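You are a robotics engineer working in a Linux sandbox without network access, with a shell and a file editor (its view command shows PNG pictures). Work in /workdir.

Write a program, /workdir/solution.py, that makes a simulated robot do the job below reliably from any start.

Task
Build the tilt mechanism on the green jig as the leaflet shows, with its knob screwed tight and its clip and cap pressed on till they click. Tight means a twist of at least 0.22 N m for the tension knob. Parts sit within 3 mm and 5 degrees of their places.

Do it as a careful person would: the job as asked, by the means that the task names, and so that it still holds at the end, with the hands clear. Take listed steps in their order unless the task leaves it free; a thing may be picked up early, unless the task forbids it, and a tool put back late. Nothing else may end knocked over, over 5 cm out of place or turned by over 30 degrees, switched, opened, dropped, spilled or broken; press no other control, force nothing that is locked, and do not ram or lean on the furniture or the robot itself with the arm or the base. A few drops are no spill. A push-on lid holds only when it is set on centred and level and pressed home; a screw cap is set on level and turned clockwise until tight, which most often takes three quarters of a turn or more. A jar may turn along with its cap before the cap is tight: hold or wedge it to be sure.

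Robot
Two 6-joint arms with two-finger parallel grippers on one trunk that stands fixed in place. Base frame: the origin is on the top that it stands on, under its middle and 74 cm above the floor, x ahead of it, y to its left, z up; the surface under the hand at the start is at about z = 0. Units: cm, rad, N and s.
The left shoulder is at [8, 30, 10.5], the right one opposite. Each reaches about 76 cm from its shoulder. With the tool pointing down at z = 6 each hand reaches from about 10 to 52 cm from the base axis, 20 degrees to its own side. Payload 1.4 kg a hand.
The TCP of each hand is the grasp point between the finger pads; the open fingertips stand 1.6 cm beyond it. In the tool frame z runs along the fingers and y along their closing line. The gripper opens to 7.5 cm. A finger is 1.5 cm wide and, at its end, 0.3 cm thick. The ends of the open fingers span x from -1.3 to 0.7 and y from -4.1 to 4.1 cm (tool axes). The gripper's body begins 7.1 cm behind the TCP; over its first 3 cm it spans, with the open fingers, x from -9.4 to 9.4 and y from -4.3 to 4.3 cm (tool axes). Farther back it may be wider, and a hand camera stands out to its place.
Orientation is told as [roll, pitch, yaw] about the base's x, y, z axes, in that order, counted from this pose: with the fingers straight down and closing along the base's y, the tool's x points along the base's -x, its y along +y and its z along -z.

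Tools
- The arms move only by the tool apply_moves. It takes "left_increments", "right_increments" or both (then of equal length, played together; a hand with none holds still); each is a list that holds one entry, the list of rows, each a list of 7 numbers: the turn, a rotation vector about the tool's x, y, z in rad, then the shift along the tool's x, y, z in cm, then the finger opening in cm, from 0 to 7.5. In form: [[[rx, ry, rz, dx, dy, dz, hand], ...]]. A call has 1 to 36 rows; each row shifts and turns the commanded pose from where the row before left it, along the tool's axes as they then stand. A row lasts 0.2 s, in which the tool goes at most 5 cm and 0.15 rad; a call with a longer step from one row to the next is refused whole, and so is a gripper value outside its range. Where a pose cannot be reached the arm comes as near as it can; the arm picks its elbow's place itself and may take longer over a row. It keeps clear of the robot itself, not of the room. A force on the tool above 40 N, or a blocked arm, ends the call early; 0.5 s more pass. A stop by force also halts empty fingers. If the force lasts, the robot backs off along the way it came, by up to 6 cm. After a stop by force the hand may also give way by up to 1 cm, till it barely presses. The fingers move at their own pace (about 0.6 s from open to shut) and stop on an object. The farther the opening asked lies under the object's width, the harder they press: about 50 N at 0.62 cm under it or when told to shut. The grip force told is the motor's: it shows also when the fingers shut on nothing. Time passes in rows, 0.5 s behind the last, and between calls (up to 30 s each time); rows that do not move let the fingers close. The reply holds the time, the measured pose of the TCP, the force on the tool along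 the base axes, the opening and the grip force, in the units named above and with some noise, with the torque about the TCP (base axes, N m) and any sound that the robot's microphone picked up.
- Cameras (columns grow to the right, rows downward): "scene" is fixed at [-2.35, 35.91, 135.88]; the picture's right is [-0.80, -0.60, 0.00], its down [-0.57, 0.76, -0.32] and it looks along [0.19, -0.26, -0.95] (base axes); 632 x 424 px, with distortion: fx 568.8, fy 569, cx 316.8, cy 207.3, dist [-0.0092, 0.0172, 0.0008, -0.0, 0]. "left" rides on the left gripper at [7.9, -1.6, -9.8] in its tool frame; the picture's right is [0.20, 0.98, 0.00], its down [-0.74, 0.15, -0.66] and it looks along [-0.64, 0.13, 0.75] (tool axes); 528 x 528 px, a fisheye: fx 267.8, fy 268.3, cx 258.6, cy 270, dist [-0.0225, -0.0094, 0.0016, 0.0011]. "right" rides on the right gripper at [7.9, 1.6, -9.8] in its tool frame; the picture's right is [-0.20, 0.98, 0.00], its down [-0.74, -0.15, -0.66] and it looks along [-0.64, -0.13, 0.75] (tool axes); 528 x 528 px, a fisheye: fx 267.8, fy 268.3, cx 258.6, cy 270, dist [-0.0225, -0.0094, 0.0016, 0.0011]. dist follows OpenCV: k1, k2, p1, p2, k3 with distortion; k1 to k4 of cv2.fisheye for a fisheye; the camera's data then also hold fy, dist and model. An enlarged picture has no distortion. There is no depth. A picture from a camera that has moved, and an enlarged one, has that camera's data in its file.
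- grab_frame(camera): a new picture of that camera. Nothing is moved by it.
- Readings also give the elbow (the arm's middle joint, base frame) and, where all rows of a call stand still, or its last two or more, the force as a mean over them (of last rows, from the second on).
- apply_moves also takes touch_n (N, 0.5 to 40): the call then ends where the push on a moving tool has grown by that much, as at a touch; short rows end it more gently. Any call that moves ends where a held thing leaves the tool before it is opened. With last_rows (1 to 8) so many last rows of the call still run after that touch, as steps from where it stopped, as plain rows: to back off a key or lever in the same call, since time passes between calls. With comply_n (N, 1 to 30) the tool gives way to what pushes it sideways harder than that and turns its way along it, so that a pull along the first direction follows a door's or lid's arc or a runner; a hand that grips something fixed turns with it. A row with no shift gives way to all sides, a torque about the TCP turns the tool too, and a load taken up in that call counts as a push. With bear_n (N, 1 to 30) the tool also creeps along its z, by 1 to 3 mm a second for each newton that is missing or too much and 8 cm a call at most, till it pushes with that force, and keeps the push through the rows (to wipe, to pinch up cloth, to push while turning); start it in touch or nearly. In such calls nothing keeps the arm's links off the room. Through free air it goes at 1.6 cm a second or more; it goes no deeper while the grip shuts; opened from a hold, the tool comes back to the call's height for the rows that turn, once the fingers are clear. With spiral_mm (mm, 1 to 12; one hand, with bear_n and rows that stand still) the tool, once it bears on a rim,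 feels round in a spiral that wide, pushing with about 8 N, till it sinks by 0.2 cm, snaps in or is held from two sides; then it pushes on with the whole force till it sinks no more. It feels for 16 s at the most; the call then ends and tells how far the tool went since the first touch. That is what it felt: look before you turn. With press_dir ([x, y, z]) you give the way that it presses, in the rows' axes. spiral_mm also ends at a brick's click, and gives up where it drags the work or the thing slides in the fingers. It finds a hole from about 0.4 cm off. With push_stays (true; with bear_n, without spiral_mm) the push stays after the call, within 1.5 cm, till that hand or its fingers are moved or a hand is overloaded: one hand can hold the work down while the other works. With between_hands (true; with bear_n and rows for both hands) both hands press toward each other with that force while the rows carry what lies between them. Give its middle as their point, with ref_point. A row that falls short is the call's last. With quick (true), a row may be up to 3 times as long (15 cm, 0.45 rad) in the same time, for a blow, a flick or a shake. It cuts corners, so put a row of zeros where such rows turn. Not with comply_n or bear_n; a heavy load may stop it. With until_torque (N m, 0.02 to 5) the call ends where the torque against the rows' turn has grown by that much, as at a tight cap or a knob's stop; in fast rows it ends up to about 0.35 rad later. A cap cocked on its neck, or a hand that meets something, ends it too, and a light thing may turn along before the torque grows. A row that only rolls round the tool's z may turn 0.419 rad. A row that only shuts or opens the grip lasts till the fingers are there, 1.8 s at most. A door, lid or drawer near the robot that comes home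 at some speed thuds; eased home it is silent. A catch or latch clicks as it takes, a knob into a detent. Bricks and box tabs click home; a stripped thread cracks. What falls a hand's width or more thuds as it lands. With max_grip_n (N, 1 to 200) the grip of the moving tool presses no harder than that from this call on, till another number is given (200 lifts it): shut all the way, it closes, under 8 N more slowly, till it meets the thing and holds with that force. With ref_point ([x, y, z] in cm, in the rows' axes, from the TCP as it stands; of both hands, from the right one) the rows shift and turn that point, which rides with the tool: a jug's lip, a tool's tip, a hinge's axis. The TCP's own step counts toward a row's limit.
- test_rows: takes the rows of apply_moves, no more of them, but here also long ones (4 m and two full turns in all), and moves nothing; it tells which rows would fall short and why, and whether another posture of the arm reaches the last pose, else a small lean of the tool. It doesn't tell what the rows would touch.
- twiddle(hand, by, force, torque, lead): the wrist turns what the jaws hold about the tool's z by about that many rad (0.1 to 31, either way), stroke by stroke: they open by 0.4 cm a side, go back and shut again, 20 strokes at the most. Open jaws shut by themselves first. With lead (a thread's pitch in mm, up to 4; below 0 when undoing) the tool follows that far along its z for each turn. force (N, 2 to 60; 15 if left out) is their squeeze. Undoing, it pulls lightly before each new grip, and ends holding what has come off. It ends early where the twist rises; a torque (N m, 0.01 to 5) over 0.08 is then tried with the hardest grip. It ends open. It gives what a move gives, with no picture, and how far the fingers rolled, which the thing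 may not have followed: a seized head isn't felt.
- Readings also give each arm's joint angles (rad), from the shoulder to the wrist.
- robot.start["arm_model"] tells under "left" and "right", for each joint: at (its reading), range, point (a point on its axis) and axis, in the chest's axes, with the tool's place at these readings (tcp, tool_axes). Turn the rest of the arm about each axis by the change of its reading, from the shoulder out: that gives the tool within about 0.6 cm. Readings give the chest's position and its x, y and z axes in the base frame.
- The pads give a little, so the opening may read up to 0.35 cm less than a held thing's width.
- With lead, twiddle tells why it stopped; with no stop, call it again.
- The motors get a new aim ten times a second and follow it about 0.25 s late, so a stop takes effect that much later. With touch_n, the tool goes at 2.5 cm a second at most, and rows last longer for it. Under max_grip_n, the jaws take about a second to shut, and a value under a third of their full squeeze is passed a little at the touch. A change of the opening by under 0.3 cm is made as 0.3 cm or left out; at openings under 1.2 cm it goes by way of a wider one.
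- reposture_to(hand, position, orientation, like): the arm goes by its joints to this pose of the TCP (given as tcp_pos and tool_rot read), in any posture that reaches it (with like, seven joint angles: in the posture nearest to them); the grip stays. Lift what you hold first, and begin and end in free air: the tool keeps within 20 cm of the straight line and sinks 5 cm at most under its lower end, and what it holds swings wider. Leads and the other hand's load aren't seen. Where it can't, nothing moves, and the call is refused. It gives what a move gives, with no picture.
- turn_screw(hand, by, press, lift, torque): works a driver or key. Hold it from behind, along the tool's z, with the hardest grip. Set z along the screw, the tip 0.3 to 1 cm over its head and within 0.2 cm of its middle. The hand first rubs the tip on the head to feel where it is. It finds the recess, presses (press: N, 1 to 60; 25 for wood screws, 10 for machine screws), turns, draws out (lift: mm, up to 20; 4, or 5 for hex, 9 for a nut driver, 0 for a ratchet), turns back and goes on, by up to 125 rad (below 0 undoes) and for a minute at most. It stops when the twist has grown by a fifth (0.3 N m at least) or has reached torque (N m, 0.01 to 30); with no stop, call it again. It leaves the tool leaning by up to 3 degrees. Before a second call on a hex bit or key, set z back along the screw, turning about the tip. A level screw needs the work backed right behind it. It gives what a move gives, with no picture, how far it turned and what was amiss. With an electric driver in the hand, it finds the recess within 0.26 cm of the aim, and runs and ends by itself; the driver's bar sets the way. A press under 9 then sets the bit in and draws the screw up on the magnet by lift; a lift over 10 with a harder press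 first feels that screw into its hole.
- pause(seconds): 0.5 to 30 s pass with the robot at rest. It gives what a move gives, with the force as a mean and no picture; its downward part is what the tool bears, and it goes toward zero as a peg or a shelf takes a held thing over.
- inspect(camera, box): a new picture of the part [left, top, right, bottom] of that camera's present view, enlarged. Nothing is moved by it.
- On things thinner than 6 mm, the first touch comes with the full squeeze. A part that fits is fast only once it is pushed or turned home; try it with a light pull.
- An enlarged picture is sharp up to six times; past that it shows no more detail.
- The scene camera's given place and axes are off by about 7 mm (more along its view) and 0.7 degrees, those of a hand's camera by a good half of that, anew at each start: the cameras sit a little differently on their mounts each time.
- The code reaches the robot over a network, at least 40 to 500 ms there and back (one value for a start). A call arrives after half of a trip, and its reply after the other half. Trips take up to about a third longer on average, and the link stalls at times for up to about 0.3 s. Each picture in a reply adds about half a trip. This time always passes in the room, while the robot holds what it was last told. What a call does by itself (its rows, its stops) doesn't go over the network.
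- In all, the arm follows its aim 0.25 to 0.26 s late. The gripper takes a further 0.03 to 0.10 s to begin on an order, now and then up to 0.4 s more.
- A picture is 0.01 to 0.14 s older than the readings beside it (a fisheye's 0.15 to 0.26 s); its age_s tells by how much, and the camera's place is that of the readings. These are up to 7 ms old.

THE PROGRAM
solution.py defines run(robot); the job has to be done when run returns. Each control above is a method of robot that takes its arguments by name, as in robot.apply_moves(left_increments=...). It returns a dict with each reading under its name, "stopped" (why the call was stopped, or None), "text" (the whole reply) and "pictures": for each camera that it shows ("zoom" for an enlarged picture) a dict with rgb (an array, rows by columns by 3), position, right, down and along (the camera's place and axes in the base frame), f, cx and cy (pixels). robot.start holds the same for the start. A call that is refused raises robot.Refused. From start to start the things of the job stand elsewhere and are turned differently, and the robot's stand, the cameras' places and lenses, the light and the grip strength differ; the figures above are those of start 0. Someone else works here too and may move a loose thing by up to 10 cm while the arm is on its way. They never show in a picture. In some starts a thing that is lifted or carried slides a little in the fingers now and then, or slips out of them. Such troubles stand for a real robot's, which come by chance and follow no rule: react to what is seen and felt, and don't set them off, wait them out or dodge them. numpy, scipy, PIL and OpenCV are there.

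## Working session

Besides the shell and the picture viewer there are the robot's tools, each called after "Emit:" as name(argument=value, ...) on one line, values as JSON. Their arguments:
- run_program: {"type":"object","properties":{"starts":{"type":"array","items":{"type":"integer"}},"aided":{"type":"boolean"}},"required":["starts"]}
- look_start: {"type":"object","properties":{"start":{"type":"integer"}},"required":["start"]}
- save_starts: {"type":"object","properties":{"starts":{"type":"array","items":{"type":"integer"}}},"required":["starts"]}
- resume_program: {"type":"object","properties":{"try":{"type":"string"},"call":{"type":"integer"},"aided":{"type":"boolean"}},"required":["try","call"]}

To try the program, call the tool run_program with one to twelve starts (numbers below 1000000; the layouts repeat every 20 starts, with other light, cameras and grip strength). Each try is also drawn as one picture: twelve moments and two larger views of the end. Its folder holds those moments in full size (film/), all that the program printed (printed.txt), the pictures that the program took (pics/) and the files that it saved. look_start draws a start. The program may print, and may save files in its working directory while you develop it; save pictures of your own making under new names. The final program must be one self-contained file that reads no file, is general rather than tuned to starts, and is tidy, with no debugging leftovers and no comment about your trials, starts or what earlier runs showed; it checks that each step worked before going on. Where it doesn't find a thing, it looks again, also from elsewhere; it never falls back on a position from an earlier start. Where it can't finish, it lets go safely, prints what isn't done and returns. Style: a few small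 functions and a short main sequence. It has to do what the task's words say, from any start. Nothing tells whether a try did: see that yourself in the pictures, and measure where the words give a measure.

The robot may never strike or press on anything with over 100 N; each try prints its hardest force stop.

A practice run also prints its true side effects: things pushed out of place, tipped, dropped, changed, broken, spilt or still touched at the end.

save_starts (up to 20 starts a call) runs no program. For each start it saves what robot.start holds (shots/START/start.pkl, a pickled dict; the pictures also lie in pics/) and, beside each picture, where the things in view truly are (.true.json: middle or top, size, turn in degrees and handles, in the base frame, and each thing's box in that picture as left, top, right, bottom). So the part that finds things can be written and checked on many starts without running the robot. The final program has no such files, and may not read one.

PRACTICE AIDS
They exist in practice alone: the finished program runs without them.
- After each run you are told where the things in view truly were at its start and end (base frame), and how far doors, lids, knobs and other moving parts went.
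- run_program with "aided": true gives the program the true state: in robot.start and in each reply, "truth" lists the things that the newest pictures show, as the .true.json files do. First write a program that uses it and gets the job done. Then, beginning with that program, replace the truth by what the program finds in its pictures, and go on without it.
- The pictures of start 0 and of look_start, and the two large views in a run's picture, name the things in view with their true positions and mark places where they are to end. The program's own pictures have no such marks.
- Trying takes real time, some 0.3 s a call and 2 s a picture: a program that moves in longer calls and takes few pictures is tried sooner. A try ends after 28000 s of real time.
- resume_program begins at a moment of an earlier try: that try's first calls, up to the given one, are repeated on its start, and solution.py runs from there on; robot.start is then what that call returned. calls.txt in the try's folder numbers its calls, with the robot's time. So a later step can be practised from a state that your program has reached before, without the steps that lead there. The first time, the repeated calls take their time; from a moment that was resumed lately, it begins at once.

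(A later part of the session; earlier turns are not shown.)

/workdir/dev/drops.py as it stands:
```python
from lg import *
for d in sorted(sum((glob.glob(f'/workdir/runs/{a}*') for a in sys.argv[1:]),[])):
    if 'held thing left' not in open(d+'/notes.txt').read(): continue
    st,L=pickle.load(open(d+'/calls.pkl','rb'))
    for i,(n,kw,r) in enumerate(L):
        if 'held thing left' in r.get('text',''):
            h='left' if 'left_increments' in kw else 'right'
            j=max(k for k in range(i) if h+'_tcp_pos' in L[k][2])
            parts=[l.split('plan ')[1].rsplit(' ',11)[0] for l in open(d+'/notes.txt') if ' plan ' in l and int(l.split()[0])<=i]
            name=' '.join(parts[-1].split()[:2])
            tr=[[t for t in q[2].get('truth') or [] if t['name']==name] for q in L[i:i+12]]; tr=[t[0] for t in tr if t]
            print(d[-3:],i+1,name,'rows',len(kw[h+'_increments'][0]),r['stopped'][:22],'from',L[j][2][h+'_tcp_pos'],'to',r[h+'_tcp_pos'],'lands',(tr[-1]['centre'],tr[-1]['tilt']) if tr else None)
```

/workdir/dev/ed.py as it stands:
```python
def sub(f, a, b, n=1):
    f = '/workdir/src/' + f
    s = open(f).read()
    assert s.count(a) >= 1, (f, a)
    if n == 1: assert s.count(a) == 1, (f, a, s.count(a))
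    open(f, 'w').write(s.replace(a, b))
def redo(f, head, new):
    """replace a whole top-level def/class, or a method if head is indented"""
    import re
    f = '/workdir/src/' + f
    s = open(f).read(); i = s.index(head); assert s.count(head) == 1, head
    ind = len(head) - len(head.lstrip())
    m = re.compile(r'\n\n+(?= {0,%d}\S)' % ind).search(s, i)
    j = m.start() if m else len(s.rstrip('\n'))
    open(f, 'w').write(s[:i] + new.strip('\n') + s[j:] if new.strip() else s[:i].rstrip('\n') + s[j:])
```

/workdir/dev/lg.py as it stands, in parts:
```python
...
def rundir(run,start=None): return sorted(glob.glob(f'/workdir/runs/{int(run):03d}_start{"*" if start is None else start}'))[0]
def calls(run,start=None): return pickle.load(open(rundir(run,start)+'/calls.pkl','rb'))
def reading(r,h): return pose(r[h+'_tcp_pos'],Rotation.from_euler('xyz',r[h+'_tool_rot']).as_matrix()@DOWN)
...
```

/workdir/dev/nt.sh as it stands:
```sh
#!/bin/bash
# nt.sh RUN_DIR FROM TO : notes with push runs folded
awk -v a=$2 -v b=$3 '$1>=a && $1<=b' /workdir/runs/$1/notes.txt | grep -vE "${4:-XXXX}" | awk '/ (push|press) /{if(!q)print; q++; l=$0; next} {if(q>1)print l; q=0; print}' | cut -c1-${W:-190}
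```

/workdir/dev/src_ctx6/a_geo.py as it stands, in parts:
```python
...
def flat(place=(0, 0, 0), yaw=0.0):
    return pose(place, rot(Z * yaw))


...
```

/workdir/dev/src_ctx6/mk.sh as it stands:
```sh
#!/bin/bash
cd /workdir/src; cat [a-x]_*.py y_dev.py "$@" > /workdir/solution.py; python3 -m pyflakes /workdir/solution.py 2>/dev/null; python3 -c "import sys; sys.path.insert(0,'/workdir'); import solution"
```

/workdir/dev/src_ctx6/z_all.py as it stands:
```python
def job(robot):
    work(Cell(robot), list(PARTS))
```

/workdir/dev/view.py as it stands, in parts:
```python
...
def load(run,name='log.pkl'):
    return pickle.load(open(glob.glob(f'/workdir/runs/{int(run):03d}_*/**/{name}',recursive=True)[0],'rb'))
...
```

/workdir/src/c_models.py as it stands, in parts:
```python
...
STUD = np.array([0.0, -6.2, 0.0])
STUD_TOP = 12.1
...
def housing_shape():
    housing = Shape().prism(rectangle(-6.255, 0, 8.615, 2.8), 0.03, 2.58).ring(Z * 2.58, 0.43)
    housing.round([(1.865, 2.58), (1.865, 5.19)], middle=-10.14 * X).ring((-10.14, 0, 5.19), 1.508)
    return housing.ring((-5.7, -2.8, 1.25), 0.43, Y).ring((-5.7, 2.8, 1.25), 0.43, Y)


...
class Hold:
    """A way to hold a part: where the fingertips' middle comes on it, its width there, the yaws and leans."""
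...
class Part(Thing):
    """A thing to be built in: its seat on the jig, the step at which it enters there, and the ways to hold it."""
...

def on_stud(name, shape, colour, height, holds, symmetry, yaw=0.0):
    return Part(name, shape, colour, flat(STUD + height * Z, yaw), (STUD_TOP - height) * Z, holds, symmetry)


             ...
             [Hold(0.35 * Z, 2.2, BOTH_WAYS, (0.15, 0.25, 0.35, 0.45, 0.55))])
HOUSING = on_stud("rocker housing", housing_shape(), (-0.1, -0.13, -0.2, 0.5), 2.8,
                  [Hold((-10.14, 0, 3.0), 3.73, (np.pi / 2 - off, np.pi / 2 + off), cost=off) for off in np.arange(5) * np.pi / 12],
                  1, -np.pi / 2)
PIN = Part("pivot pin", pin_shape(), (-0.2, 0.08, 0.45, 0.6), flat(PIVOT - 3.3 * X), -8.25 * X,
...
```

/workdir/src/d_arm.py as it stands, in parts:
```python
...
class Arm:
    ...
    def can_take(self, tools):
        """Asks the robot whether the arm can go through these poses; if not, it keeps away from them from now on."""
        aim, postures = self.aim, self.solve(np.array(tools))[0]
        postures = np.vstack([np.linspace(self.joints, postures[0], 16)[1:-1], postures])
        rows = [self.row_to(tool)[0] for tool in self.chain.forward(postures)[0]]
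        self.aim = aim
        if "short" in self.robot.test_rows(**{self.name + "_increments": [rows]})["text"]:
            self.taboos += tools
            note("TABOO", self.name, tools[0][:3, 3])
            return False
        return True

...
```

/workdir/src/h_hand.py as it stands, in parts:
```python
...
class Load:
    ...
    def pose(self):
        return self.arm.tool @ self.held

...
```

```bash
cd /workdir/src; PYTHONPATH=/workdir/dev python3 - <<'EOF'
from ed import *
sub('c_models.py', '''HOUSING = on_stud("rocker housing", housing_shape(), (-0.1, -0.13, -0.2, 0.5), 2.8,
                  [Hold((-10.14, 0, 3.0), 3.73, (np.pi / 2 - off, np.pi / 2 + off), cost=off) for off in np.arange(5) * np.pi / 12],
                  1, -np.pi / 2)''', '''HOUSING = Part("rocker housing", housing_shape(), (-0.1, -0.13, -0.2, 0.5), flat(STUD + (-0.08, 0.05, 2.8), -np.pi / 2), 9.3 * Z,
               [Hold((-10.14, 0, 3.0), 3.73, (np.pi / 2 - off, np.pi / 2 + off), cost=off) for off in np.arange(5) * np.pi / 12])''')
sub('c_models.py', '''def on_stud(name, shape, colour, height, holds, symmetry, yaw=0.0):
    return Part(name, shape, colour, flat(STUD + height * Z, yaw), (STUD_TOP - height) * Z, holds, symmetry)''', '''def on_stud(name, shape, colour, height, holds, symmetry):
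    return Part(name, shape, colour, pose(STUD + height * Z), (STUD_TOP - height) * Z, holds, symmetry)''')
EOF
./mk.sh z_all.py
```

```text
(no output)
```

Emit:
run_program(starts=[128,129,130,131,132,133,134,135,136,137,138,139], aided=true)

```text
start 128: the program ran to its end; ended at 996 s after 838 calls; force stops 0; side effects: none; picture: runs/025_start128/film.png
truly, at the start (base frame, cm): rubber stop middle [31.5, 45.5, 0.7], turned 108.0 degrees; height lever middle [48.4, 39.8, 0.7], turned 151.0 degrees; rocker housing middle [20.9, 11.5, 2.6], turned 123.0 degrees; pivot pin middle [27.9, -3.6, 2.6], turned -84.0 degrees; spring cup middle [15.3, -11.7, 0.6], turned 29.0 degrees; tension spring middle [46.8, -13.2, 2.0], turned 16.0 degrees; thrust disc middle [24.0, -17.8, 0.5], turned -147.0 degrees; pin clip middle [28.6, -8.4, 3.8], turned -84.0 degrees; tension knob middle [39.1, -13.7, 1.5], turned -106.0 degrees; knob cap middle [53.2, 23.9, 0.9], turned 95.0 degrees; mounting plate middle [41.4, 13.0, 6.6], turned -90.0 degrees; pin rest middle [28.3, -6.0, 1.4], turned -84.0 degrees; stock box middle [68.9, -33.0, 5.0], turned -92.0 degrees; tilt mechanism leaflet middle [66.8, 13.0, 13.3], turned -90.0 degrees; stock box middle [69.9, 60.0, 4.5], turned -87.0 degrees
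truly, at the end (base frame, cm): height lever middle [36.0, 16.9, 2.0], turned -90.0 degrees; rocker housing middle [41.4, 13.0, 5.4], turned -90.0 degrees; pivot pin middle [41.6, 12.5, 3.9], turned -90.0 degrees; spring cup middle [41.4, 6.7, 6.0], turned 74.0 degrees; tension spring middle [41.5, 6.7, 7.7], turned 31.0 degrees; thrust disc middle [41.4, 6.7, 10.1], turned -102.0 degrees; pin clip middle [45.3, 12.4, 4.1], turned -92.0 degrees; tension knob middle [41.4, 6.7, 12.1], turned -120.0 degrees; knob cap middle [41.4, 6.8, 13.7], turned 81.0 degrees

start 129: the program ran to its end; ended at 303 s after 251 calls; force stops 0; side effects: none; picture: runs/025_start129/film.png
truly, at the start (base frame, cm): rubber stop middle [36.2, -2.4, 0.7], turned -17.0 degrees; height lever middle [40.5, 52.8, 0.7], turned 143.0 degrees; rocker housing middle [40.1, 31.4, 2.6], turned -5.0 degrees; pivot pin middle [27.1, -2.1, 2.6], turned -118.0 degrees; spring cup middle [20.5, 16.6, 0.6], turned 121.0 degrees; tension spring middle [27.4, -23.9, 2.0], turned 164.0 degrees; thrust disc middle [41.9, -14.5, 0.5], turned 124.0 degrees; pin clip middle [25.0, -6.4, 3.8], turned -118.0 degrees; tension knob middle [50.9, -19.7, 1.5], turned 88.0 degrees; knob cap middle [18.4, 35.2, 0.9], turned 106.0 degrees; mounting plate middle [41.4, 13.0, 6.6], turned -90.0 degrees; tilt mechanism leaflet middle [65.0, 18.3, 13.3], turned -92.0 degrees; stock box middle [68.9, -33.0, 5.0], turned -92.0 degrees; pin rest middle [26.1, -4.3, 1.4], turned -118.0 degrees; stock box middle [69.9, 60.0, 4.5], turned -87.0 degrees
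truly, at the end (base frame, cm): rubber stop middle [41.8, 9.1, 2.5], turned -19.0 degrees; height lever middle [40.5, 52.8, 0.7], turned 143.0 degrees; rocker housing middle [40.1, 31.4, 2.6], turned -5.0 degrees; pivot pin middle [27.1, -2.1, 2.6], turned -118.0 degrees; spring cup middle [20.5, 16.6, 0.6], turned 121.0 degrees; tension spring middle [27.4, -23.9, 2.0], turned 164.0 degrees; thrust disc middle [41.9, -14.5, 0.5], turned 124.0 degrees; pin clip middle [25.0, -6.4, 3.8], turned -118.0 degrees; tension knob middle [50.9, -19.7, 1.5], turned 88.0 degrees; knob cap middle [18.4, 35.2, 0.9], turned 106.0 degrees
no hand can take the rubber stop where it lies
no hand can take the rubber stop where it lies
the rubber stop isn't between the fingers
the rubber stop has slipped out of the fingers
the rubber stop is nowhere to be seen
Stopped: the rubber stop is nowhere to be seen. Not fitted: rubber stop, height lever, rocker housing, pivot pin, pin clip, spring cup, tension spring, thrust disc, tension knob, knob cap.

start 130: the program ran to its end; ended at 389 s after 371 calls; force stops 0; side effects: none; picture: runs/025_start130/film.png
truly, at the start (base frame, cm): rubber stop middle [22.7, 30.0, 0.7], turned -92.0 degrees; height lever middle [49.1, 53.2, 0.7], turned 77.0 degrees; rocker housing middle [50.3, 40.9, 2.6], turned 8.0 degrees; pivot pin middle [44.5, -15.7, 2.6], turned -112.0 degrees; spring cup middle [34.3, -33.9, 0.6], turned -102.0 degrees; tension spring middle [21.7, -13.2, 2.0], turned 133.0 degrees; thrust disc middle [22.8, 8.6, 0.5], turned -171.0 degrees; pin clip middle [42.8, -20.3, 3.8], turned -112.0 degrees; tension knob middle [59.3, -19.4, 1.5], turned 76.0 degrees; knob cap middle [24.8, 15.6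, 0.9], turned -63.0 degrees; pin rest middle [43.7, -18.1, 1.4], turned -112.0 degrees; mounting plate middle [41.4, 8.0, 6.6], turned -90.0 degrees; stock box middle [68.9, -38.0, 5.0], turned -92.0 degrees; tilt mechanism leaflet middle [65.7, 11.1, 13.3], turned -91.0 degrees; stock box middle [69.9, 55.0, 4.5], turned -87.0 degrees
truly, at the end (base frame, cm): rubber stop middle [41.4, 15.4, 2.0], turned -151.0 degrees; height lever middle [36.0, 12.0, 2.0], turned -90.0 degrees; rocker housing middle [41.5, 8.1, 5.4], turned -90.0 degrees; pivot pin middle [41.6, 7.5, 3.9], turned -90.0 degrees; spring cup middle [34.3, -33.9, 0.6], turned -102.0 degrees; tension spring middle [21.7, -13.2, 2.0], turned 133.0 degrees; thrust disc middle [22.8, 8.6, 0.5], turned -171.0 degrees; pin clip middle [42.8, -20.3, 3.8], turned -112.0 degrees; tension knob middle [59.3, -19.4, 1.5], turned 76.0 degrees; knob cap middle [24.8, 15.6, 0.9], turned -63.0 degrees
no hand can take the pin clip where it lies
no hand can take the pin clip where it lies
no hand can take the pin clip where it lies
no hand can take the pin clip where it lies
no hand can take the pin clip where it lies
Stopped: no hand can take the pin clip where it lies. Not fitted: pin clip, spring cup, tension spring, thrust disc, tension knob, knob cap.

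start 131: the program crashed; ended at 785 s after 626 calls; force stops 0; side effects: tm knob is still touched; picture: runs/025_start131/film.png
truly, at the start (base frame, cm): rubber stop middle [24.0, 16.2, 0.7], turned 6.0 degrees; height lever middle [33.6, 43.0, 0.7], turned -83.0 degrees; rocker housing middle [42.9, 33.2, 2.6], turned 3.0 degrees; pivot pin middle [26.7, -10.5, 2.6], turned -67.0 degrees; spring cup middle [44.4, -10.5, 0.6], turned -93.0 degrees; tension spring middle [53.3, -8.3, 2.0], turned -44.0 degrees; thrust disc middle [51.8, -24.4, 0.5], turned 41.0 degrees; pin clip middle [28.7, -14.9, 3.8], turned -67.0 degrees; tension knob middle [12.6, -14.8, 1.5], turned 31.0 degrees; knob cap middle [19.4, 30.6, 0.9], turned -54.0 degrees; pin rest middle [27.8, -12.7, 1.4], turned -67.0 degrees; mounting plate middle [41.4, 8.0, 6.6], turned -90.0 degrees; stock box middle [68.9, -38.0, 5.0], turned -92.0 degrees; tilt mechanism leaflet middle [66.8, 8.0, 13.3], turned -90.0 degrees; stock box middle [69.9, 55.0, 4.5], turned -87.0 degrees
truly, at the end (base frame, cm): height lever middle [35.9, 12.0, 2.0], turned -90.0 degrees; rocker housing middle [41.5, 8.1, 5.4], turned -90.0 degrees; pivot pin middle [41.4, 7.4, 3.9], turned -90.0 degrees; spring cup middle [41.5, 1.7, 6.0], turned -93.0 degrees; tension spring middle [41.5, 1.7, 7.7], turned -74.0 degrees; thrust disc middle [41.5, 1.8, 10.1], turned 131.0 degrees; pin clip middle [45.3, 7.5, 4.1], turned -90.0 degrees; tension knob middle [41.5, 1.7, 12.9], turned 90.0 degrees; knob cap middle [19.4, 30.6, 0.9], turned -54.0 degrees; mounting plate middle [41.4, 8.0, 6.6], turned -90.0 degrees; pin rest middle [27.8, -12.7, 1.4], turned -67.0 degrees; tilt mechanism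 leaflet middle [66.8, 8.0, 13.3], turned -90.0 degrees
Traceback (most recent call last):
  File "solution.py", line 1787, in run
    try: job(spy)
         ~~~^^^^^
  File "solution.py", line 1791, in job
    work(Cell(robot), list(PARTS))
    ~~~~^^^^^^^^^^^^^^^^^^^^^^^^^^
  File "solution.py", line 1680, in work
    install(cell, todo[0])
    ~~~~~~~^^^^^^^^^^^^^^^
  File "solution.py", line 1657, in install
    return build_in(cell, part)
  File "solution.py", line 1628, in build_in
    screw(cell, load)
    ~~~~~^^^^^^^^^^^^
  File "solution.py", line 1577, in screw
    note("stroke", len(stroke), heading(stroke[0] @ pose(axes=DOWN)))
                                        ~~~~~~^^^
IndexError: index 0 is out of bounds for axis 0 with size 0

start 132: the program ran to its end; ended at 913 s after 933 calls; force stops 1, the hardest at 40 N; side effects: none; picture: runs/025_start132/film.png
truly, at the start (base frame, cm): rubber stop middle [22.1, 6.1, 0.7], turned 156.0 degrees; height lever middle [38.7, 49.6, 0.7], turned -156.0 degrees; rocker housing middle [34.4, 31.2, 2.6], turned -173.0 degrees; pivot pin middle [23.0, -3.0, 2.6], turned -73.0 degrees; spring cup middle [20.9, -18.0, 0.6], turned 8.0 degrees; tension spring middle [51.6, -5.7, 2.0], turned 88.0 degrees; thrust disc middle [44.9, -9.2, 0.5], turned -110.0 degrees; pin clip middle [24.6, -7.6, 3.8], turned -73.0 degrees; tension knob middle [45.5, -25.1, 1.5], turned 129.0 degrees; knob cap middle [18.3, 13.9, 0.9], turned 130.0 degrees; mounting plate middle [41.4, 13.0, 6.6], turned -90.0 degrees; stock box middle [68.9, -33.0, 5.0], turned -92.0 degrees; tilt mechanism leaflet middle [66.8, 14.4, 13.3], turned -91.0 degrees; pin rest middle [23.9, -5.3, 1.4], turned -73.0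 degrees; stock box middle [69.9, 60.0, 4.5], turned -87.0 degrees
truly, at the end (base frame, cm): height lever middle [36.1, 17.0, 2.0], turned -90.0 degrees; rocker housing middle [41.4, 13.1, 5.4], turned -90.0 degrees; pivot pin middle [41.5, 12.5, 3.9], turned -91.0 degrees; spring cup middle [41.5, 6.8, 6.0], turned 38.0 degrees; tension spring middle [41.5, 6.7, 7.7], turned 74.0 degrees; thrust disc middle [41.5, 6.8, 10.1], turned -110.0 degrees; pin clip middle [45.3, 12.5, 4.1], turned -89.0 degrees; tension knob middle [19.8, 20.5, 1.5], turned -90.0 degrees; knob cap middle [18.3, 13.9, 0.9], turned 130.0 degrees
no hand can take the tension knob where it lies
no hand can take the tension knob where it lies
no hand can take the tension knob where it lies
no hand can take the tension knob where it lies
no hand can take the tension knob where it lies
Stopped: no hand can take the tension knob where it lies. Not fitted: tension knob, knob cap.

start 133: the program ran to its end; ended at 364 s after 310 calls; force stops 0; side effects: none; picture: runs/025_start133/film.png
truly, at the start (base frame, cm): rubber stop middle [34.1, 26.2, 0.7], turned -14.0 degrees; height lever middle [18.3, 42.7, 0.7], turned 71.0 degrees; rocker housing middle [21.5, 31.5, 2.6], turned -10.0 degrees; pivot pin middle [34.9, -13.6, 2.6], turned -64.0 degrees; spring cup middle [22.9, -9.0, 0.6], turned -103.0 degrees; tension spring middle [43.8, -29.6, 2.0], turned 142.0 degrees; thrust disc middle [22.0, -22.9, 0.5], turned -24.0 degrees; pin clip middle [37.2, -17.9, 3.8], turned -64.0 degrees; tension knob middle [22.0, 5.3, 1.5], turned 97.0 degrees; knob cap middle [27.6, 13.3, 0.9], turned -117.0 degrees; pin rest middle [36.1, -15.7, 1.4], turned -64.0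 degrees; mounting plate middle [41.4, 8.0, 6.6], turned -90.0 degrees; tilt mechanism leaflet middle [65.4, 11.9, 13.3], turned -92.0 degrees; stock box middle [68.9, -38.0, 5.0], turned -92.0 degrees; stock box middle [69.9, 55.0, 4.5], turned -87.0 degrees
truly, at the end (base frame, cm): height lever middle [35.9, 12.0, 2.2], turned -90.0 degrees; rocker housing middle [41.4, 8.1, 5.4], turned -90.0 degrees; pivot pin middle [34.9, -13.6, 2.6], turned -64.0 degrees; spring cup middle [22.9, -9.0, 0.6], turned -103.0 degrees; tension spring middle [43.8, -29.6, 2.0], turned 142.0 degrees; thrust disc middle [22.0, -22.9, 0.5], turned -24.0 degrees; pin clip middle [37.2, -17.9, 3.8], turned -64.0 degrees; tension knob middle [22.0, 5.3, 1.5], turned 97.0 degrees; knob cap middle [27.4, 13.3, 0.9], turned -117.0 degrees
no hand can take the pivot pin where it lies
no hand can take the pivot pin where it lies
no hand can take the pivot pin where it lies
no hand can take the pivot pin where it lies
no hand can take the pivot pin where it lies
Stopped: no hand can take the pivot pin where it lies. Not fitted: pivot pin, pin clip, spring cup, tension spring, thrust disc, tension knob, knob cap.

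start 134: the program ran to its end; ended at 1079 s after 916 calls; force stops 0; side effects: none; picture: runs/025_start134/film.png
truly, at the start (base frame, cm): rubber stop middle [29.0, 40.7, 0.7], turned -114.0 degrees; height lever middle [41.1, 32.7, 0.7], turned 34.0 degrees; rocker housing middle [12.0, 10.5, 2.6], turned -63.0 degrees; pivot pin middle [36.2, -10.3, 2.6], turned -89.0 degrees; spring cup middle [36.2, -35.9, 0.6], turned -45.0 degrees; tension spring middle [25.4, -5.1, 2.0], turned 54.0 degrees; thrust disc middle [49.6, -20.9, 0.5], turned -45.0 degrees; pin clip middle [36.4, -15.1, 3.8], turned -89.0 degrees; tension knob middle [21.2, -11.7, 1.5], turned -85.0 degrees; knob cap middle [27.7, 50.2, 0.9], turned 99.0 degrees; pin rest middle [36.4, -12.7, 1.4], turned -89.0 degrees; mounting plate middle [41.4, 8.0, 6.6], turned -90.0 degrees; tilt mechanism leaflet middle [66.4, 13.7, 13.3], turned -89.0 degrees; stock box middle [68.9, -38.0, 5.0], turned -92.0 degrees; stock box middle [69.9, 55.0, 4.5], turned -87.0 degrees
truly, at the end (base frame, cm): height lever middle [36.0, 11.9, 2.0], turned -90.0 degrees; rocker housing middle [41.4, 8.0, 5.4], turned -90.0 degrees; pivot pin middle [41.6, 7.4, 3.9], turned -89.0 degrees; spring cup middle [41.5, 1.7, 6.0], turned 15.0 degrees; tension spring middle [41.6, 1.7, 7.7], turned 39.0 degrees; thrust disc middle [41.5, 1.8, 10.1], turned -15.0 degrees; pin clip middle [45.3, 7.4, 4.1], turned -90.0 degrees; tension knob middle [41.5, 1.7, 12.1], turned -165.0 degrees; knob cap middle [41.5, 1.7, 13.7], turned -123.0 degrees
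no hand can take the knob cap where it lies
no hand can take the knob cap where it lies
no hand can take the knob cap where it lies
no hand can take the knob cap where it lies

start 135: the program ran to its end; ended at 300 s after 269 calls; force stops 0; side effects: none; picture: runs/025_start135/film.png
truly, at the start (base frame, cm): rubber stop middle [37.7, 26.6, 0.7], turned -56.0 degrees; height lever middle [25.1, 39.6, 0.7], turned -96.0 degrees; rocker housing middle [37.4, 18.4, 2.6], turned -14.0 degrees; pivot pin middle [36.4, -25.0, 2.6], turned -82.0 degrees; spring cup middle [45.7, -23.8, 0.6], turned 75.0 degrees; tension spring middle [24.6, -21.9, 2.0], turned 50.0 degrees; thrust disc middle [23.0, -6.3, 0.5], turned -86.0 degrees; pin clip middle [37.1, -29.8, 3.8], turned -82.0 degrees; tension knob middle [47.8, -33.6, 1.5], turned -62.0 degrees; knob cap middle [15.6, 19.2, 0.9], turned 93.0 degrees; pin rest middle [36.8, -27.4, 1.4], turned -82.0 degrees; mounting plate middle [41.4, -2.0, 6.6], turned -90.0 degrees; stock box middle [69.9, 45.0, 4.5], turned -87.0 degrees; stock box middle [68.9, -48.0, 5.0], turned -92.0 degrees; tilt mechanism leaflet middle [65.1, 1.1, 13.3], turned -90.0 degrees
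truly, at the end (base frame, cm): height lever middle [36.0, 2.0, 2.0], turned -90.0 degrees; rocker housing middle [41.4, -1.9, 5.4], turned -90.0 degrees; pivot pin middle [36.4, -25.0, 2.6], turned -82.0 degrees; spring cup middle [45.7, -23.8, 0.6], turned 75.0 degrees; tension spring middle [24.6, -21.9, 2.0], turned 50.0 degrees; thrust disc middle [23.0, -6.3, 0.5], turned -86.0 degrees; pin clip middle [37.1, -29.8, 3.8], turned -82.0 degrees; tension knob middle [47.8, -33.6, 1.5], turned -62.0 degrees; knob cap middle [15.6, 19.2, 0.9], turned 93.0 degrees; pin rest middle [36.8, -27.4, 1.4], turned -82.0 degrees
no hand can take the pivot pin where it lies
no hand can take the pivot pin where it lies
no hand can take the pivot pin where it lies
no hand can take the pivot pin where it lies
no hand can take the pivot pin where it lies
Stopped: no hand can take the pivot pin where it lies. Not fitted: pivot pin, pin clip, spring cup, tension spring, thrust disc, tension knob, knob cap.

start 136: the program ran to its end; ended at 1735 s after 1348 calls; force stops 0; side effects: none; picture: runs/025_start136/film.png
truly, at the start (base frame, cm): rubber stop middle [34.7, -8.0, 0.7], turned 47.0 degrees; height lever middle [47.8, 52.5, 0.7], turned 146.0 degrees; rocker housing middle [20.5, 47.2, 2.6], turned -158.0 degrees; pivot pin middle [44.2, -5.1, 2.6], turned -106.0 degrees; spring cup middle [29.8, -24.4, 0.6], turned -141.0 degrees; tension spring middle [19.6, -4.1, 2.0], turned -80.0 degrees; thrust disc middle [26.8, -10.7, 0.5], turned 19.0 degrees; pin clip middle [43.0, -9.8, 3.8], turned -106.0 degrees; tension knob middle [49.2, -23.3, 1.5], turned -81.0 degrees; knob cap middle [23.2, 25.9, 0.9], turned 32.0 degrees; mounting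 plate middle [41.4, 13.0, 6.6], turned -90.0 degrees; tilt mechanism leaflet middle [64.1, 20.6, 13.3], turned -85.0 degrees; pin rest middle [43.7, -7.5, 1.4], turned -106.0 degrees; stock box middle [68.9, -33.0, 5.0], turned -92.0 degrees; stock box middle [69.9, 60.0, 4.5], turned -87.0 degrees
truly, at the end (base frame, cm): height lever middle [35.9, 17.0, 2.0], turned -90.0 degrees; rocker housing middle [41.4, 13.1, 5.4], turned -90.0 degrees; pivot pin middle [41.4, 12.5, 3.9], turned -90.0 degrees; spring cup middle [41.5, 6.8, 6.0], turned -111.0 degrees; tension spring middle [27.7, -0.5, 1.7], turned -43.0 degrees; thrust disc middle [26.8, -10.7, 0.5], turned 19.0 degrees; pin clip middle [45.2, 12.5, 4.1], turned -92.0 degrees; tension knob middle [49.2, -23.3, 1.5], turned -81.0 degrees; knob cap middle [23.2, 25.9, 0.9], turned 32.0 degrees
no hand can take the rubber stop where it lies
no hand can take the rubber stop where it lies
the height lever isn't between the fingers
the height lever isn't between the fingers
the spring cup keeps turning up elsewhere
the spring cup keeps turning up elsewhere
the spring cup keeps turning up elsewhere
the spring cup keeps turning up elsewhere
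the tension spring has slipped out of the fingers
the tension spring is nowhere to be seen
the tension spring is nowhere to be seen
the tension spring is nowhere to be seen
the tension spring is nowhere to be seen
Stopped: the tension spring is nowhere to be seen. Not fitted: tension spring, thrust disc, tension knob, knob cap.

start 137: the program ran to its end; ended at 268 s after 169 calls; force stops 0; side effects: none; picture: runs/025_start137/film.png
truly, at the start (base frame, cm): rubber stop middle [24.7, 15.3, 0.7], turned -73.0 degrees; height lever middle [29.1, 38.8, 0.7], turned 46.0 degrees; rocker housing middle [46.7, 43.7, 2.6], turned -100.0 degrees; pivot pin middle [39.3, -14.2, 2.6], turned -96.0 degrees; spring cup middle [32.5, -31.4, 0.6], turned -116.0 degrees; tension spring middle [24.8, -4.8, 2.0], turned -136.0 degrees; thrust disc middle [46.5, -27.9, 0.5], turned 170.0 degrees; pin clip middle [38.9, -19.0, 3.8], turned -96.0 degrees; tension knob middle [9.7, -14.8, 1.5], turned 96.0 degrees; knob cap middle [48.8, 27.2, 0.9], turned -168.0 degrees; pin rest middle [39.2, -16.6, 1.4], turned -96.0 degrees; mounting plate middle [41.4, 8.0, 6.6], turned -90.0 degrees; stock box middle [68.9, -38.0, 5.0], turned -92.0 degrees; tilt mechanism leaflet middle [64.7, 7.7, 13.3], turned -89.0 degrees; stock box middle [69.9, 55.0, 4.5], turned -87.0 degrees
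truly, at the end (base frame, cm): rubber stop middle [41.4, 15.4, 2.0], turned -34.0 degrees; height lever middle [29.1, 38.8, 0.7], turned 46.0 degrees; rocker housing middle [46.7, 43.7, 2.6], turned -100.0 degrees; pivot pin middle [39.3, -14.2, 2.6], turned -96.0 degrees; spring cup middle [32.5, -31.4, 0.6], turned -116.0 degrees; tension spring middle [24.8, -4.8, 2.0], turned -136.0 degrees; thrust disc middle [46.5, -27.9, 0.5], turned 170.0 degrees; pin clip middle [38.9, -19.0, 3.8], turned -96.0 degrees; tension knob middle [9.7, -14.8, 1.5], turned 96.0 degrees; knob cap middle [48.8, 27.2, 0.9], turned -168.0 degrees
the rubber stop is no longer under the hand
no hand can take the height lever where it lies
no hand can take the height lever where it lies
no hand can take the height lever where it lies
no hand can take the height lever where it lies
no hand can take the height lever where it lies
Stopped: no hand can take the height lever where it lies. Not fitted: height lever, rocker housing, pivot pin, pin clip, spring cup, tension spring, thrust disc, tension knob, knob cap.

start 138: the program ran to its end; ended at 612 s after 427 calls; force stops 0; side effects: none; picture: runs/025_start138/film.png
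truly, at the start (base frame, cm): rubber stop middle [22.6, 0.0, 0.7], turned -137.0 degrees; height lever middle [48.6, 32.3, 0.7], turned 87.0 degrees; rocker housing middle [40.3, 42.0, 2.6], turned 158.0 degrees; pivot pin middle [42.9, -20.4, 2.6], turned -113.0 degrees; spring cup middle [24.1, -15.9, 0.6], turned -103.0 degrees; tension spring middle [66.0, -23.6, 2.0], turned -166.0 degrees; thrust disc middle [47.0, -33.8, 0.5], turned 15.0 degrees; pin clip middle [41.1, -24.9, 3.8], turned -113.0 degrees; tension knob middle [15.9, -40.0, 1.5], turned 10.0 degrees; knob cap middle [43.3, 15.5, 0.9], turned 27.0 degrees; pin rest middle [42.1, -22.7, 1.4], turned -113.0 degrees; mounting plate middle [41.4, -2.0, 6.6], turned -90.0 degrees; stock box middle [69.9, 45.0, 4.5], turned -87.0 degrees; stock box middle [68.9, -48.0, 5.0], turned -92.0 degrees; tilt mechanism leaflet middle [64.2, 2.0, 13.3], turned -95.0 degrees
truly, at the end (base frame, cm): height lever middle [35.9, 2.0, 2.0], turned -90.0 degrees; rocker housing middle [41.4, -1.9, 5.4], turned -90.0 degrees; pivot pin middle [42.9, -20.4, 2.6], turned -113.0 degrees; spring cup middle [24.1, -15.9, 0.6], turned -103.0 degrees; tension spring middle [66.0, -23.6, 2.0], turned -166.0 degrees; thrust disc middle [47.0, -33.8, 0.5], turned 15.0 degrees; pin clip middle [41.1, -24.9, 3.8], turned -113.0 degrees; tension knob middle [15.9, -40.0, 1.5], turned 10.0 degrees; knob cap middle [43.3, 15.5, 0.9], turned 27.0 degrees
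no hand can take the pivot pin where it lies
no hand can take the pivot pin where it lies
no hand can take the pivot pin where it lies
no hand can take the pivot pin where it lies
no hand can take the pivot pin where it lies
Stopped: no hand can take the pivot pin where it lies. Not fitted: pivot pin, pin clip, spring cup, tension spring, thrust disc, tension knob, knob cap.

start 139: the program ran to its end; ended at 1282 s after 1080 calls; force stops 0; side effects: none; picture: runs/025_start139/film.png
truly, at the start (base frame, cm): rubber stop middle [28.5, 40.1, 0.7], turned 52.0 degrees; height lever middle [32.1, 51.0, 0.7], turned -137.0 degrees; rocker housing middle [17.1, -0.8, 2.6], turned -166.0 degrees; pivot pin middle [40.6, -14.3, 2.6], turned -88.0 degrees; spring cup middle [51.5, -27.3, 0.6], turned 42.0 degrees; tension spring middle [31.4, -30.1, 2.0], turned 85.0 degrees; thrust disc middle [9.2, -15.6, 0.5], turned 42.0 degrees; pin clip middle [40.9, -19.2, 3.8], turned -88.0 degrees; tension knob middle [28.5, -36.9, 1.5], turned 21.0 degrees; knob cap middle [2.0, 10.7, 0.9], turned 146.0 degrees; pin rest middle [40.8, -16.8, 1.4], turned -88.0 degrees; tilt mechanism leaflet middle [59.8, 14.2, 13.3], turned -92.0 degrees; stock box middle [63.9, -43.0, 5.0], turned -92.0 degrees; mounting plate middle [36.4, 3.0, 6.6], turned -90.0 degrees; stock box middle [64.9, 50.0, 4.5], turned -87.0 degrees
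truly, at the end (base frame, cm): height lever middle [30.9, 6.9, 2.0], turned -90.0 degrees; rocker housing middle [36.5, 3.1, 5.4], turned -90.0 degrees; pivot pin middle [36.4, 2.5, 3.9], turned -90.0 degrees; spring cup middle [36.5, -3.2, 6.0], turned 102.0 degrees; tension spring middle [36.5, -3.3, 7.7], turned 145.0 degrees; thrust disc middle [9.2, -15.6, 0.5], turned 42.0 degrees; pin clip middle [40.2, 2.5, 4.1], turned -89.0 degrees; tension knob middle [28.5, -36.9, 1.5], turned 21.0 degrees; knob cap middle [2.0, 10.7, 0.9], turned 146.0 degrees
no hand can take the rocker housing where it lies
no hand can take the rocker housing where it lies
the thrust disc is nowhere to be seen
the thrust disc is nowhere to be seen
the thrust disc is nowhere to be seen
the thrust disc is nowhere to be seen
the thrust disc is nowhere to be seen
Stopped: the thrust disc is nowhere to be seen. Not fitted: thrust disc, tension knob, knob cap.
```

```bash
cd /workdir/dev; cat > t9.py <<'EOF'
from lg import *
import re,collections
C=collections.Counter()
for run in sorted(glob.glob('/workdir/runs/025_start*')):
    st,L=pickle.load(open(run+'/calls.pkl','rb')); k=0
    for i,(n,kw,r) in enumerate(L):
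        if n=='test_rows':
            C[re.sub(r'[-\d.]+(, )?','',r['text'])[:140]]+=1
            if 'short' in r['text'] and k<2: k+=1; print(run[-3:],i,r['text'][:260])
for k,v in C.most_common(8): print(v,k)
EOF
python3 t9.py
```

```text
128 520 right hand would fall short: row 15, 16, 17 (row 15: the arm would meet the other arm; short by 4.2 cm and 0.105 rad; no clear posture reaches the last pose from here)
128 522 right hand would fall short: row 14, 15, 16, 17 (row 14: the arm would meet the other arm; short by 4.1 cm and 0.07 rad; no clear posture reaches the last pose from here)
129 93 left hand would fall short: row 14, 15, 16, 17 (row 14: the arm would meet the other arm; short by 3.8 cm and 0.087 rad; no clear posture reaches the last pose from here)
129 94 left hand would fall short: row 14, 15, 16, 17 (row 14: the arm would meet the other arm; short by 4.6 cm and 0.14 rad; no clear posture reaches the last pose from here)
130 303 right hand would fall short: row 14, 15, 16, 17 (row 14: the arm would meet the other arm; short by 5.0 cm and 0.07 rad; no clear posture reaches the last pose from here; it does with the tool turned by [0.489, 0.035, 0.209] rad about the base axes)
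130 368 right hand would fall short: row 14, 15, 16, 17 (row 14: the arm would meet the other arm; short by 1.3 cm and 0.017 rad; no clear posture reaches the last pose from here)
131 266 right hand would fall short: row 14, 15, 16, 17 (row 14: the arm would meet the other arm; short by 4.6 cm and 0.07 rad; no clear posture reaches the last pose from here; it does with the tool turned by [0.017, -0.262, 0.0] rad about the base axes)
131 454 right hand would fall short: row 15, 16, 17 (row 15: the arm would meet the other arm; short by 3.3 cm and 0.07 rad; no clear posture reaches the last pose from here; it does with the tool turned by [0.314, 0.349, 0.227] rad about the base axes)
132 91 left hand would fall short: row 13, 14, 15, 16, 17 (row 13: the arm would meet the other arm; short by 3.7 cm and 0.14 rad; another posture of the arm reaches the last pose)
132 92 left hand would fall short: row 13, 14, 15, 16, 17 (row 13: the arm would meet the other arm; short by 1.3 cm and 0.035 rad; no clear posture reaches the last pose from here; it does with the tool turned by [-0.524, -0.017, -0.017] rad about the base axes)
133 307 right hand would fall short: row 14, 15, 16, 17 (row 14: the arm would meet the other arm; short by 5.2 cm and 0.07 rad; no clear posture reaches the last pose from here; it does with the tool turned by [0.0, -0.262, -0.017] rad about the base axes)
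134 332 right hand would fall short: row 14, 15, 16, 17 (row 14: the arm would meet the other arm; short by 3.1 cm and 0.052 rad; no clear posture reaches the last pose from here; it does with the tool turned by [0.314, 0.349, 0.227] rad about the base axes)
134 564 left hand would fall short: row 12, 13, 14, 15, 16, 17 (row 12: the arm would meet the other arm; short by 5.1 cm and 0.105 rad; another posture of the arm reaches the last pose)
135 190 right hand would fall short: row 13, 14, 15, 16, 17 (row 13: the arm would meet the other arm; short by 8.6 cm and 0.192 rad; no clear posture reaches the last pose from here; it does with the tool turned by [0.244, -0.07, -0.017] rad about the base axes)
135 266 right hand would fall short: row 14, 15, 16, 17 (row 14: the arm would meet the other arm; short by 4.5 cm and 0.087 rad; no clear posture reaches the last pose from here; it does with the tool turned by [0.471, -0.017, 0.209] rad about the base axes)
136 101 left hand would fall short: row 13, 14, 15, 16, 17 (row 13: the arm would meet the other arm; short by 3.0 cm and 0.07 rad; no clear posture reaches the last pose from here)
136 102 left hand would fall short: row 13, 14, 15, 16, 17 (row 13: the arm would meet the other arm; short by 4.4 cm and 0.07 rad; no clear posture reaches the last pose from here)
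138 236 right hand would fall short: row 14, 15, 16, 17 (row 14: the arm would meet the other arm; short by 7.0 cm and 0.209 rad; no clear posture reaches the last pose from here; it does with the tool turned by [-0.017, -0.489, -0.157] rad about the base axes)
138 237 right hand would fall short: row 14, 15, 16, 17 (row 14: the arm would meet the other arm; short by 2.5 cm and 0.087 rad; no clear posture reaches the last pose from here; it does with the tool turned by [-0.017, -0.419, -0.297] rad about the base axes)
139 297 right hand would fall short: row 12, 13, 14, 15, 16, 17 (row 12: the arm would meet the other arm; short by 1.6 cm and 0.052 rad; no clear posture reaches the last pose from here; it does with the tool turned by [0.105, -0.175, -0.157] rad about the base axes)
139 308 left hand would fall short: row 15, 16, 17 (row 15: the arm would meet the other arm; short by 4.5 cm and 0.14 rad; no clear posture reaches the last pose from here; it does with the tool turned by [-0.122, 0.471, -0.192] rad about the base axes)
429 every row is in reach
160 left hand would fall short: row  (row : the arm would meet the other arm; short by  cm and  rad; no clear posture reaches the last pose from
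39 right hand would fall short: row  (row : the arm would meet the other arm; short by  cm and  rad; no clear posture reaches the last pose fro
14 left hand would fall short: row  (row : the arm would meet the other arm; short by  cm and  rad; another posture of the arm reaches the last
4 right hand would fall short: row  (row : the arm would meet the other arm; short by  cm and  rad; another posture of the arm reaches the las
```

```bash
cd /workdir/src; sed -i 's/if "short" in self.robot.test_rows/if "body" in self.robot.test_rows/' d_arm.py; cd ..; echo 139; grep -E 'disc' runs/025_start139/notes.txt | cut -c1-150 | head -24; echo 136; grep -E 'cup|hover' runs/025_start136/notes.txt | tail -42 | head -14 | cut -c1-150; echo 137; W=150 dev/nt.sh 025_start137 88 112 'TABOO|guess'; echo 132; grep -B6 -m1 'passed its limit' runs/025_start132/notes.txt | cut -c1-170
```

```text
139
  21 guess thrust disc 0.28 [-3.12 -13.40 0.00]
  22 examine thrust disc scene 0.34 31.61 [-0.95 -15.13 0.01] 0.68 WRONG 26.48 0.0
  22 guess thrust disc 0.24 [-9.12 13.87 0.00]
  23 examine thrust disc scene 0.21 17.76 [-8.68 13.11 0.00] 0.68 WRONG 36.72 0.0
 103 guess thrust disc 0.27 [0.55 13.65 0.00]
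 104 examine thrust disc scene 0.27 25.19 [0.19 15.14 -0.00] 0.68 WRONG 43.45 0.0
 113 guess thrust disc 0.16 [-6.72 36.90 0.00]
 114 examine thrust disc left 0.16 14.95 [-7.37 36.48 -0.03] 0.68 WRONG 58.54 0.0
 114 guess thrust disc 0.11 [-2.06 65.29 0.00]
 115 examine thrust disc left 0.18 17.09 [-4.38 65.95 -0.03] 0.68 WRONG 87.57 0.0
 121 guess thrust disc 0.17 [18.27 65.53 0.00]
 122 examine thrust disc left 0.07 3.43 [21.32 66.78 0.09] 0.68 WRONG 98.21 0.0
 122 guess thrust disc 0.15 [8.61 65.42 0.00]
 123 examine thrust disc left 0.13 12.25 [6.62 66.03 -0.00] 0.68 WRONG 91.13 0.0
 123 guess thrust disc 0.12 [24.94 65.28 0.00]
 124 examine thrust disc left 0.12 4.57 [23.25 66.21 -0.02] 0.68 WRONG 98.68 0.0
 130 guess thrust disc 0.13 [-8.39 65.21 0.00]
 131 examine thrust disc left 0.09 8.26 [-8.33 65.56 0.02] 0.68 WRONG 86.25 0.0
 137 guess thrust disc 0.10 [11.27 65.45 0.00]
 138 examine thrust disc left 0.15 14.17 [9.64 65.68 -0.01] 0.68 WRONG 91.98 0.0
 154 guess thrust disc 0.11 [37.75 -30.24 0.00]
 155 examine thrust disc right 0.27 24.93 [36.65 -30.84 -0.06] 0.68 WRONG 65.01 0.0
 160 guess thrust disc 0.11 [28.18 -10.69 0.00]
 161 examine thrust disc right 0.31 14.62 [28.57 -9.37 0.03] 0.68 WRONG 56.52 0.0
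136
 873 guess spring cup 0.29 [-11.07 -39.89 0.00]
 874 examine spring cup left 0.49 96.49 [-11.55 -38.17 0.38] -0.30 RIGHT 0.86 0.0
 878 guess spring cup 0.61 [-11.40 -37.55 0.00]
 879 examine spring cup scene 0.75 147.03 [-11.64 -37.32 -0.01] -0.30 RIGHT 0.09 0.0
 881 plan spring cup 1.62 left 4.20 -1.31 0.55 [0.00 -6.20 5.38] [0.00 0.00 0.00]
 887 examine spring cup left 0.51 100.28 [-11.59 -38.19 0.38] -0.30 RIGHT 0.88 0.0
 887 guess spring cup 0.30 [-11.07 -39.89 0.00]
 888 examine spring cup left 0.48 93.12 [-11.59 -38.23 0.35] -0.30 RIGHT 0.91 0.0
 888 TROUBLE the spring cup keeps turning up elsewhere
 893 guess spring cup 0.62 [-11.40 -37.55 0.00]
 894 examine spring cup scene 0.76 149.51 [-11.64 -37.32 -0.01] -0.30 RIGHT 0.09 0.0
 896 plan spring cup 1.62 left 4.20 -1.31 0.55 [0.00 -6.20 5.38] [0.00 0.00 0.00]
 902 examine spring cup left 0.53 101.86 [-11.56 -38.12 0.41] -0.30 RIGHT 0.83 0.0
 902 guess spring cup 0.30 [-11.07 -39.89 0.00]
137
  88 view right 0.88 [-0.37 -0.03 0.26 -0.15 -0.01 -0.30]
  91 view right 0.79 [0.50 0.06 -0.07 0.16 0.13 0.38]
  91 flaws [-0.04 0.04 0.13 0.47 0.36 -0.93 -0.00 -0.04 -0.26 -0.28 -0.02 0.17 -0.09 1.22 -0.08 0.43 0.08 0.21 -0.70 -1.72 0.01 0.06 0.02 -0.01]
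  91 CHECKPOINT rubber stop
  93 plan rubber stop 0.05 left 2.20 -0.53 0.05 [0.00 7.40 1.30] [0.00 0.00 0.00]
  99 examine rubber stop left 0.79 62.66 [-16.88 7.25 0.04] -0.22 RIGHT 0.19 0.0
  99 hover [-0.07 -0.03 0.00 -0.10 -0.09 0.05]
 102 sight rubber stop 0.01 0.65 [-0.00 0.00 -0.00 -0.06 -0.00 -0.00] 0.04
 102 TROUBLE the rubber stop is no longer under the hand
 107 examine rubber stop scene 0.87 58.85 [-17.68 -1.55 -0.01] -0.22 RIGHT 0.09 0.0
 109 plan rubber stop 0.05 left 2.20 -0.79 0.05 [0.00 7.40 1.30] [0.00 0.00 0.00]
132
 809 examine tension knob right 0.71 138.74 [-21.93 -7.85 -0.22] -0.44 RIGHT 0.50 0.6
 809 hover [0.09 0.16 -0.59 0.07 0.14 -0.21]
 815 sight tension knob 0.74 143.89 [0.06 0.21 0.09 0.04 -0.14 0.03] -0.18
 825 sight tension knob 0.77 150.41 [0.19 -0.05 0.20 -0.07 0.03 0.07] -0.11
 828 grip 4.86 53.80 [0.70 -1.30 0.50] [0.21 0.00 2.25]
 831    refit 0.39 68.63 [0.03 -0.03 -0.19 -0.03 -0.00 0.02] slid 0.81 146.16 [0.16 -0.10 -0.22 -0.15 -0.03 -0.13] TAKEN
 840    >> apply_moves stopped in row 1 (right hand): the force on the tool passed its limit at 40 N (the readings are from after the stop); the commanded pose is now the
```

```bash
cd /workdir; echo 129; W=170 dev/nt.sh 025_start129 108 200 'TABOO' | head -60; cd dev; python3 drops.py 025
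```

```text
129
 109 TROUBLE no hand can take the rubber stop where it lies
 116 plan rubber stop 2.37 right 2.20 1.05 0.65 [0.00 7.40 1.30] [0.00 0.00 0.00]
 121 examine rubber stop right 0.75 59.58 [-5.26 -15.29 -0.08] 0.38 RIGHT 0.15 0.0
 121 hover [0.05 -0.14 -0.00 0.01 0.06 -0.07]
 125 sight rubber stop 0.76 59.89 [0.04 -0.07 -0.00 -0.10 0.12 -0.03] -0.11
 135 sight rubber stop 0.74 58.62 [0.04 -0.04 0.00 -0.09 0.08 -0.02] -0.13
 143 grip 0.00 0.00 [-0.60 -0.70 -0.30] [0.28 0.00 2.03]
 143 TROUBLE the rubber stop isn't between the fingers
 148 guess rubber stop 0.67 [-5.11 -15.96 0.00]
 149 examine rubber stop scene 0.85 68.37 [-5.49 -15.58 -0.01] 0.38 RIGHT 0.02 0.0
 151 plan rubber stop 2.37 right 2.20 1.05 0.65 [0.00 7.40 1.30] [0.00 0.00 0.00]
 156 examine rubber stop right 0.77 61.07 [-5.55 -15.45 -0.12] 0.38 RIGHT 0.20 0.0
 156 hover [0.06 -0.12 -0.00 -0.06 0.13 -0.11]
 159 sight rubber stop 0.76 59.75 [0.03 -0.09 -0.00 -0.10 0.11 0.05] -0.07
 163 sight rubber stop 0.75 59.00 [0.04 -0.06 -0.00 -0.00 0.00 -0.04] -0.11
 165 grip 2.02 10.60 [0.30 0.00 0.70] [0.52 0.00 2.04]
 168    refit 0.73 37.35 [-0.03 0.00 0.11 -0.03 0.00 -0.02] slid 0.75 38.40 [-0.12 -0.07 0.30 -0.02 0.01 -0.04] 
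 168 CHECKPOINT rubber stop held
 169    >> apply_moves heard: thud | stopped in row 13 (right hand): the held thing left the tool; the commanded pose is now the measured one
 169 TROUBLE the rubber stop has slipped out of the fingers
 180 guess rubber stop 0.28 [13.28 25.83 0.00]
 181 examine rubber stop left 0.34 27.01 [13.37 26.02 -0.03] 0.38 WRONG 32.61 0.0
 186 guess rubber stop 0.10 [17.60 27.53 0.00]
 187 examine rubber stop left 0.27 11.00 [16.03 26.38 -0.04] 0.38 WRONG 34.08 0.0
 187 guess rubber stop 0.10 [21.60 27.89 0.00]
 188 examine rubber stop left 0.22 6.00 [23.96 27.03 0.05] 0.38 WRONG 38.88 0.0
 198 guess rubber stop 0.12 [19.86 -61.79 0.00]
 199 examine rubber stop left 0.16 9.11 [20.62 -60.14 -0.06] 0.38 WRONG 59.77 0.0
129 169 rubber stop rows 16 stopped in row 13 (rig from [36.26, -3.29, 3.81] to [42.62, 14.45, 11.65] lands ([41.8, 9.1, 2.5], 141)
136 228 height lever rows 2 stopped in row 2 (left from [19.34, 13.25, 1.78] to [19.32, 13.23, 4.15] lands ([15.8, 9.7, 0.7], 0)
136 260 height lever rows 2 stopped in row 2 (left from [19.36, 13.38, 1.73] to [19.4, 13.31, 4.09] lands ([15.8, 9.7, 0.7], 0)
136 1049 tension spring rows 14 stopped in row 6 (left from [19.07, -4.13, 5.03] to [29.39, -2.32, 11.12] lands ([27.7, -0.5, 1.7], 90)
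```

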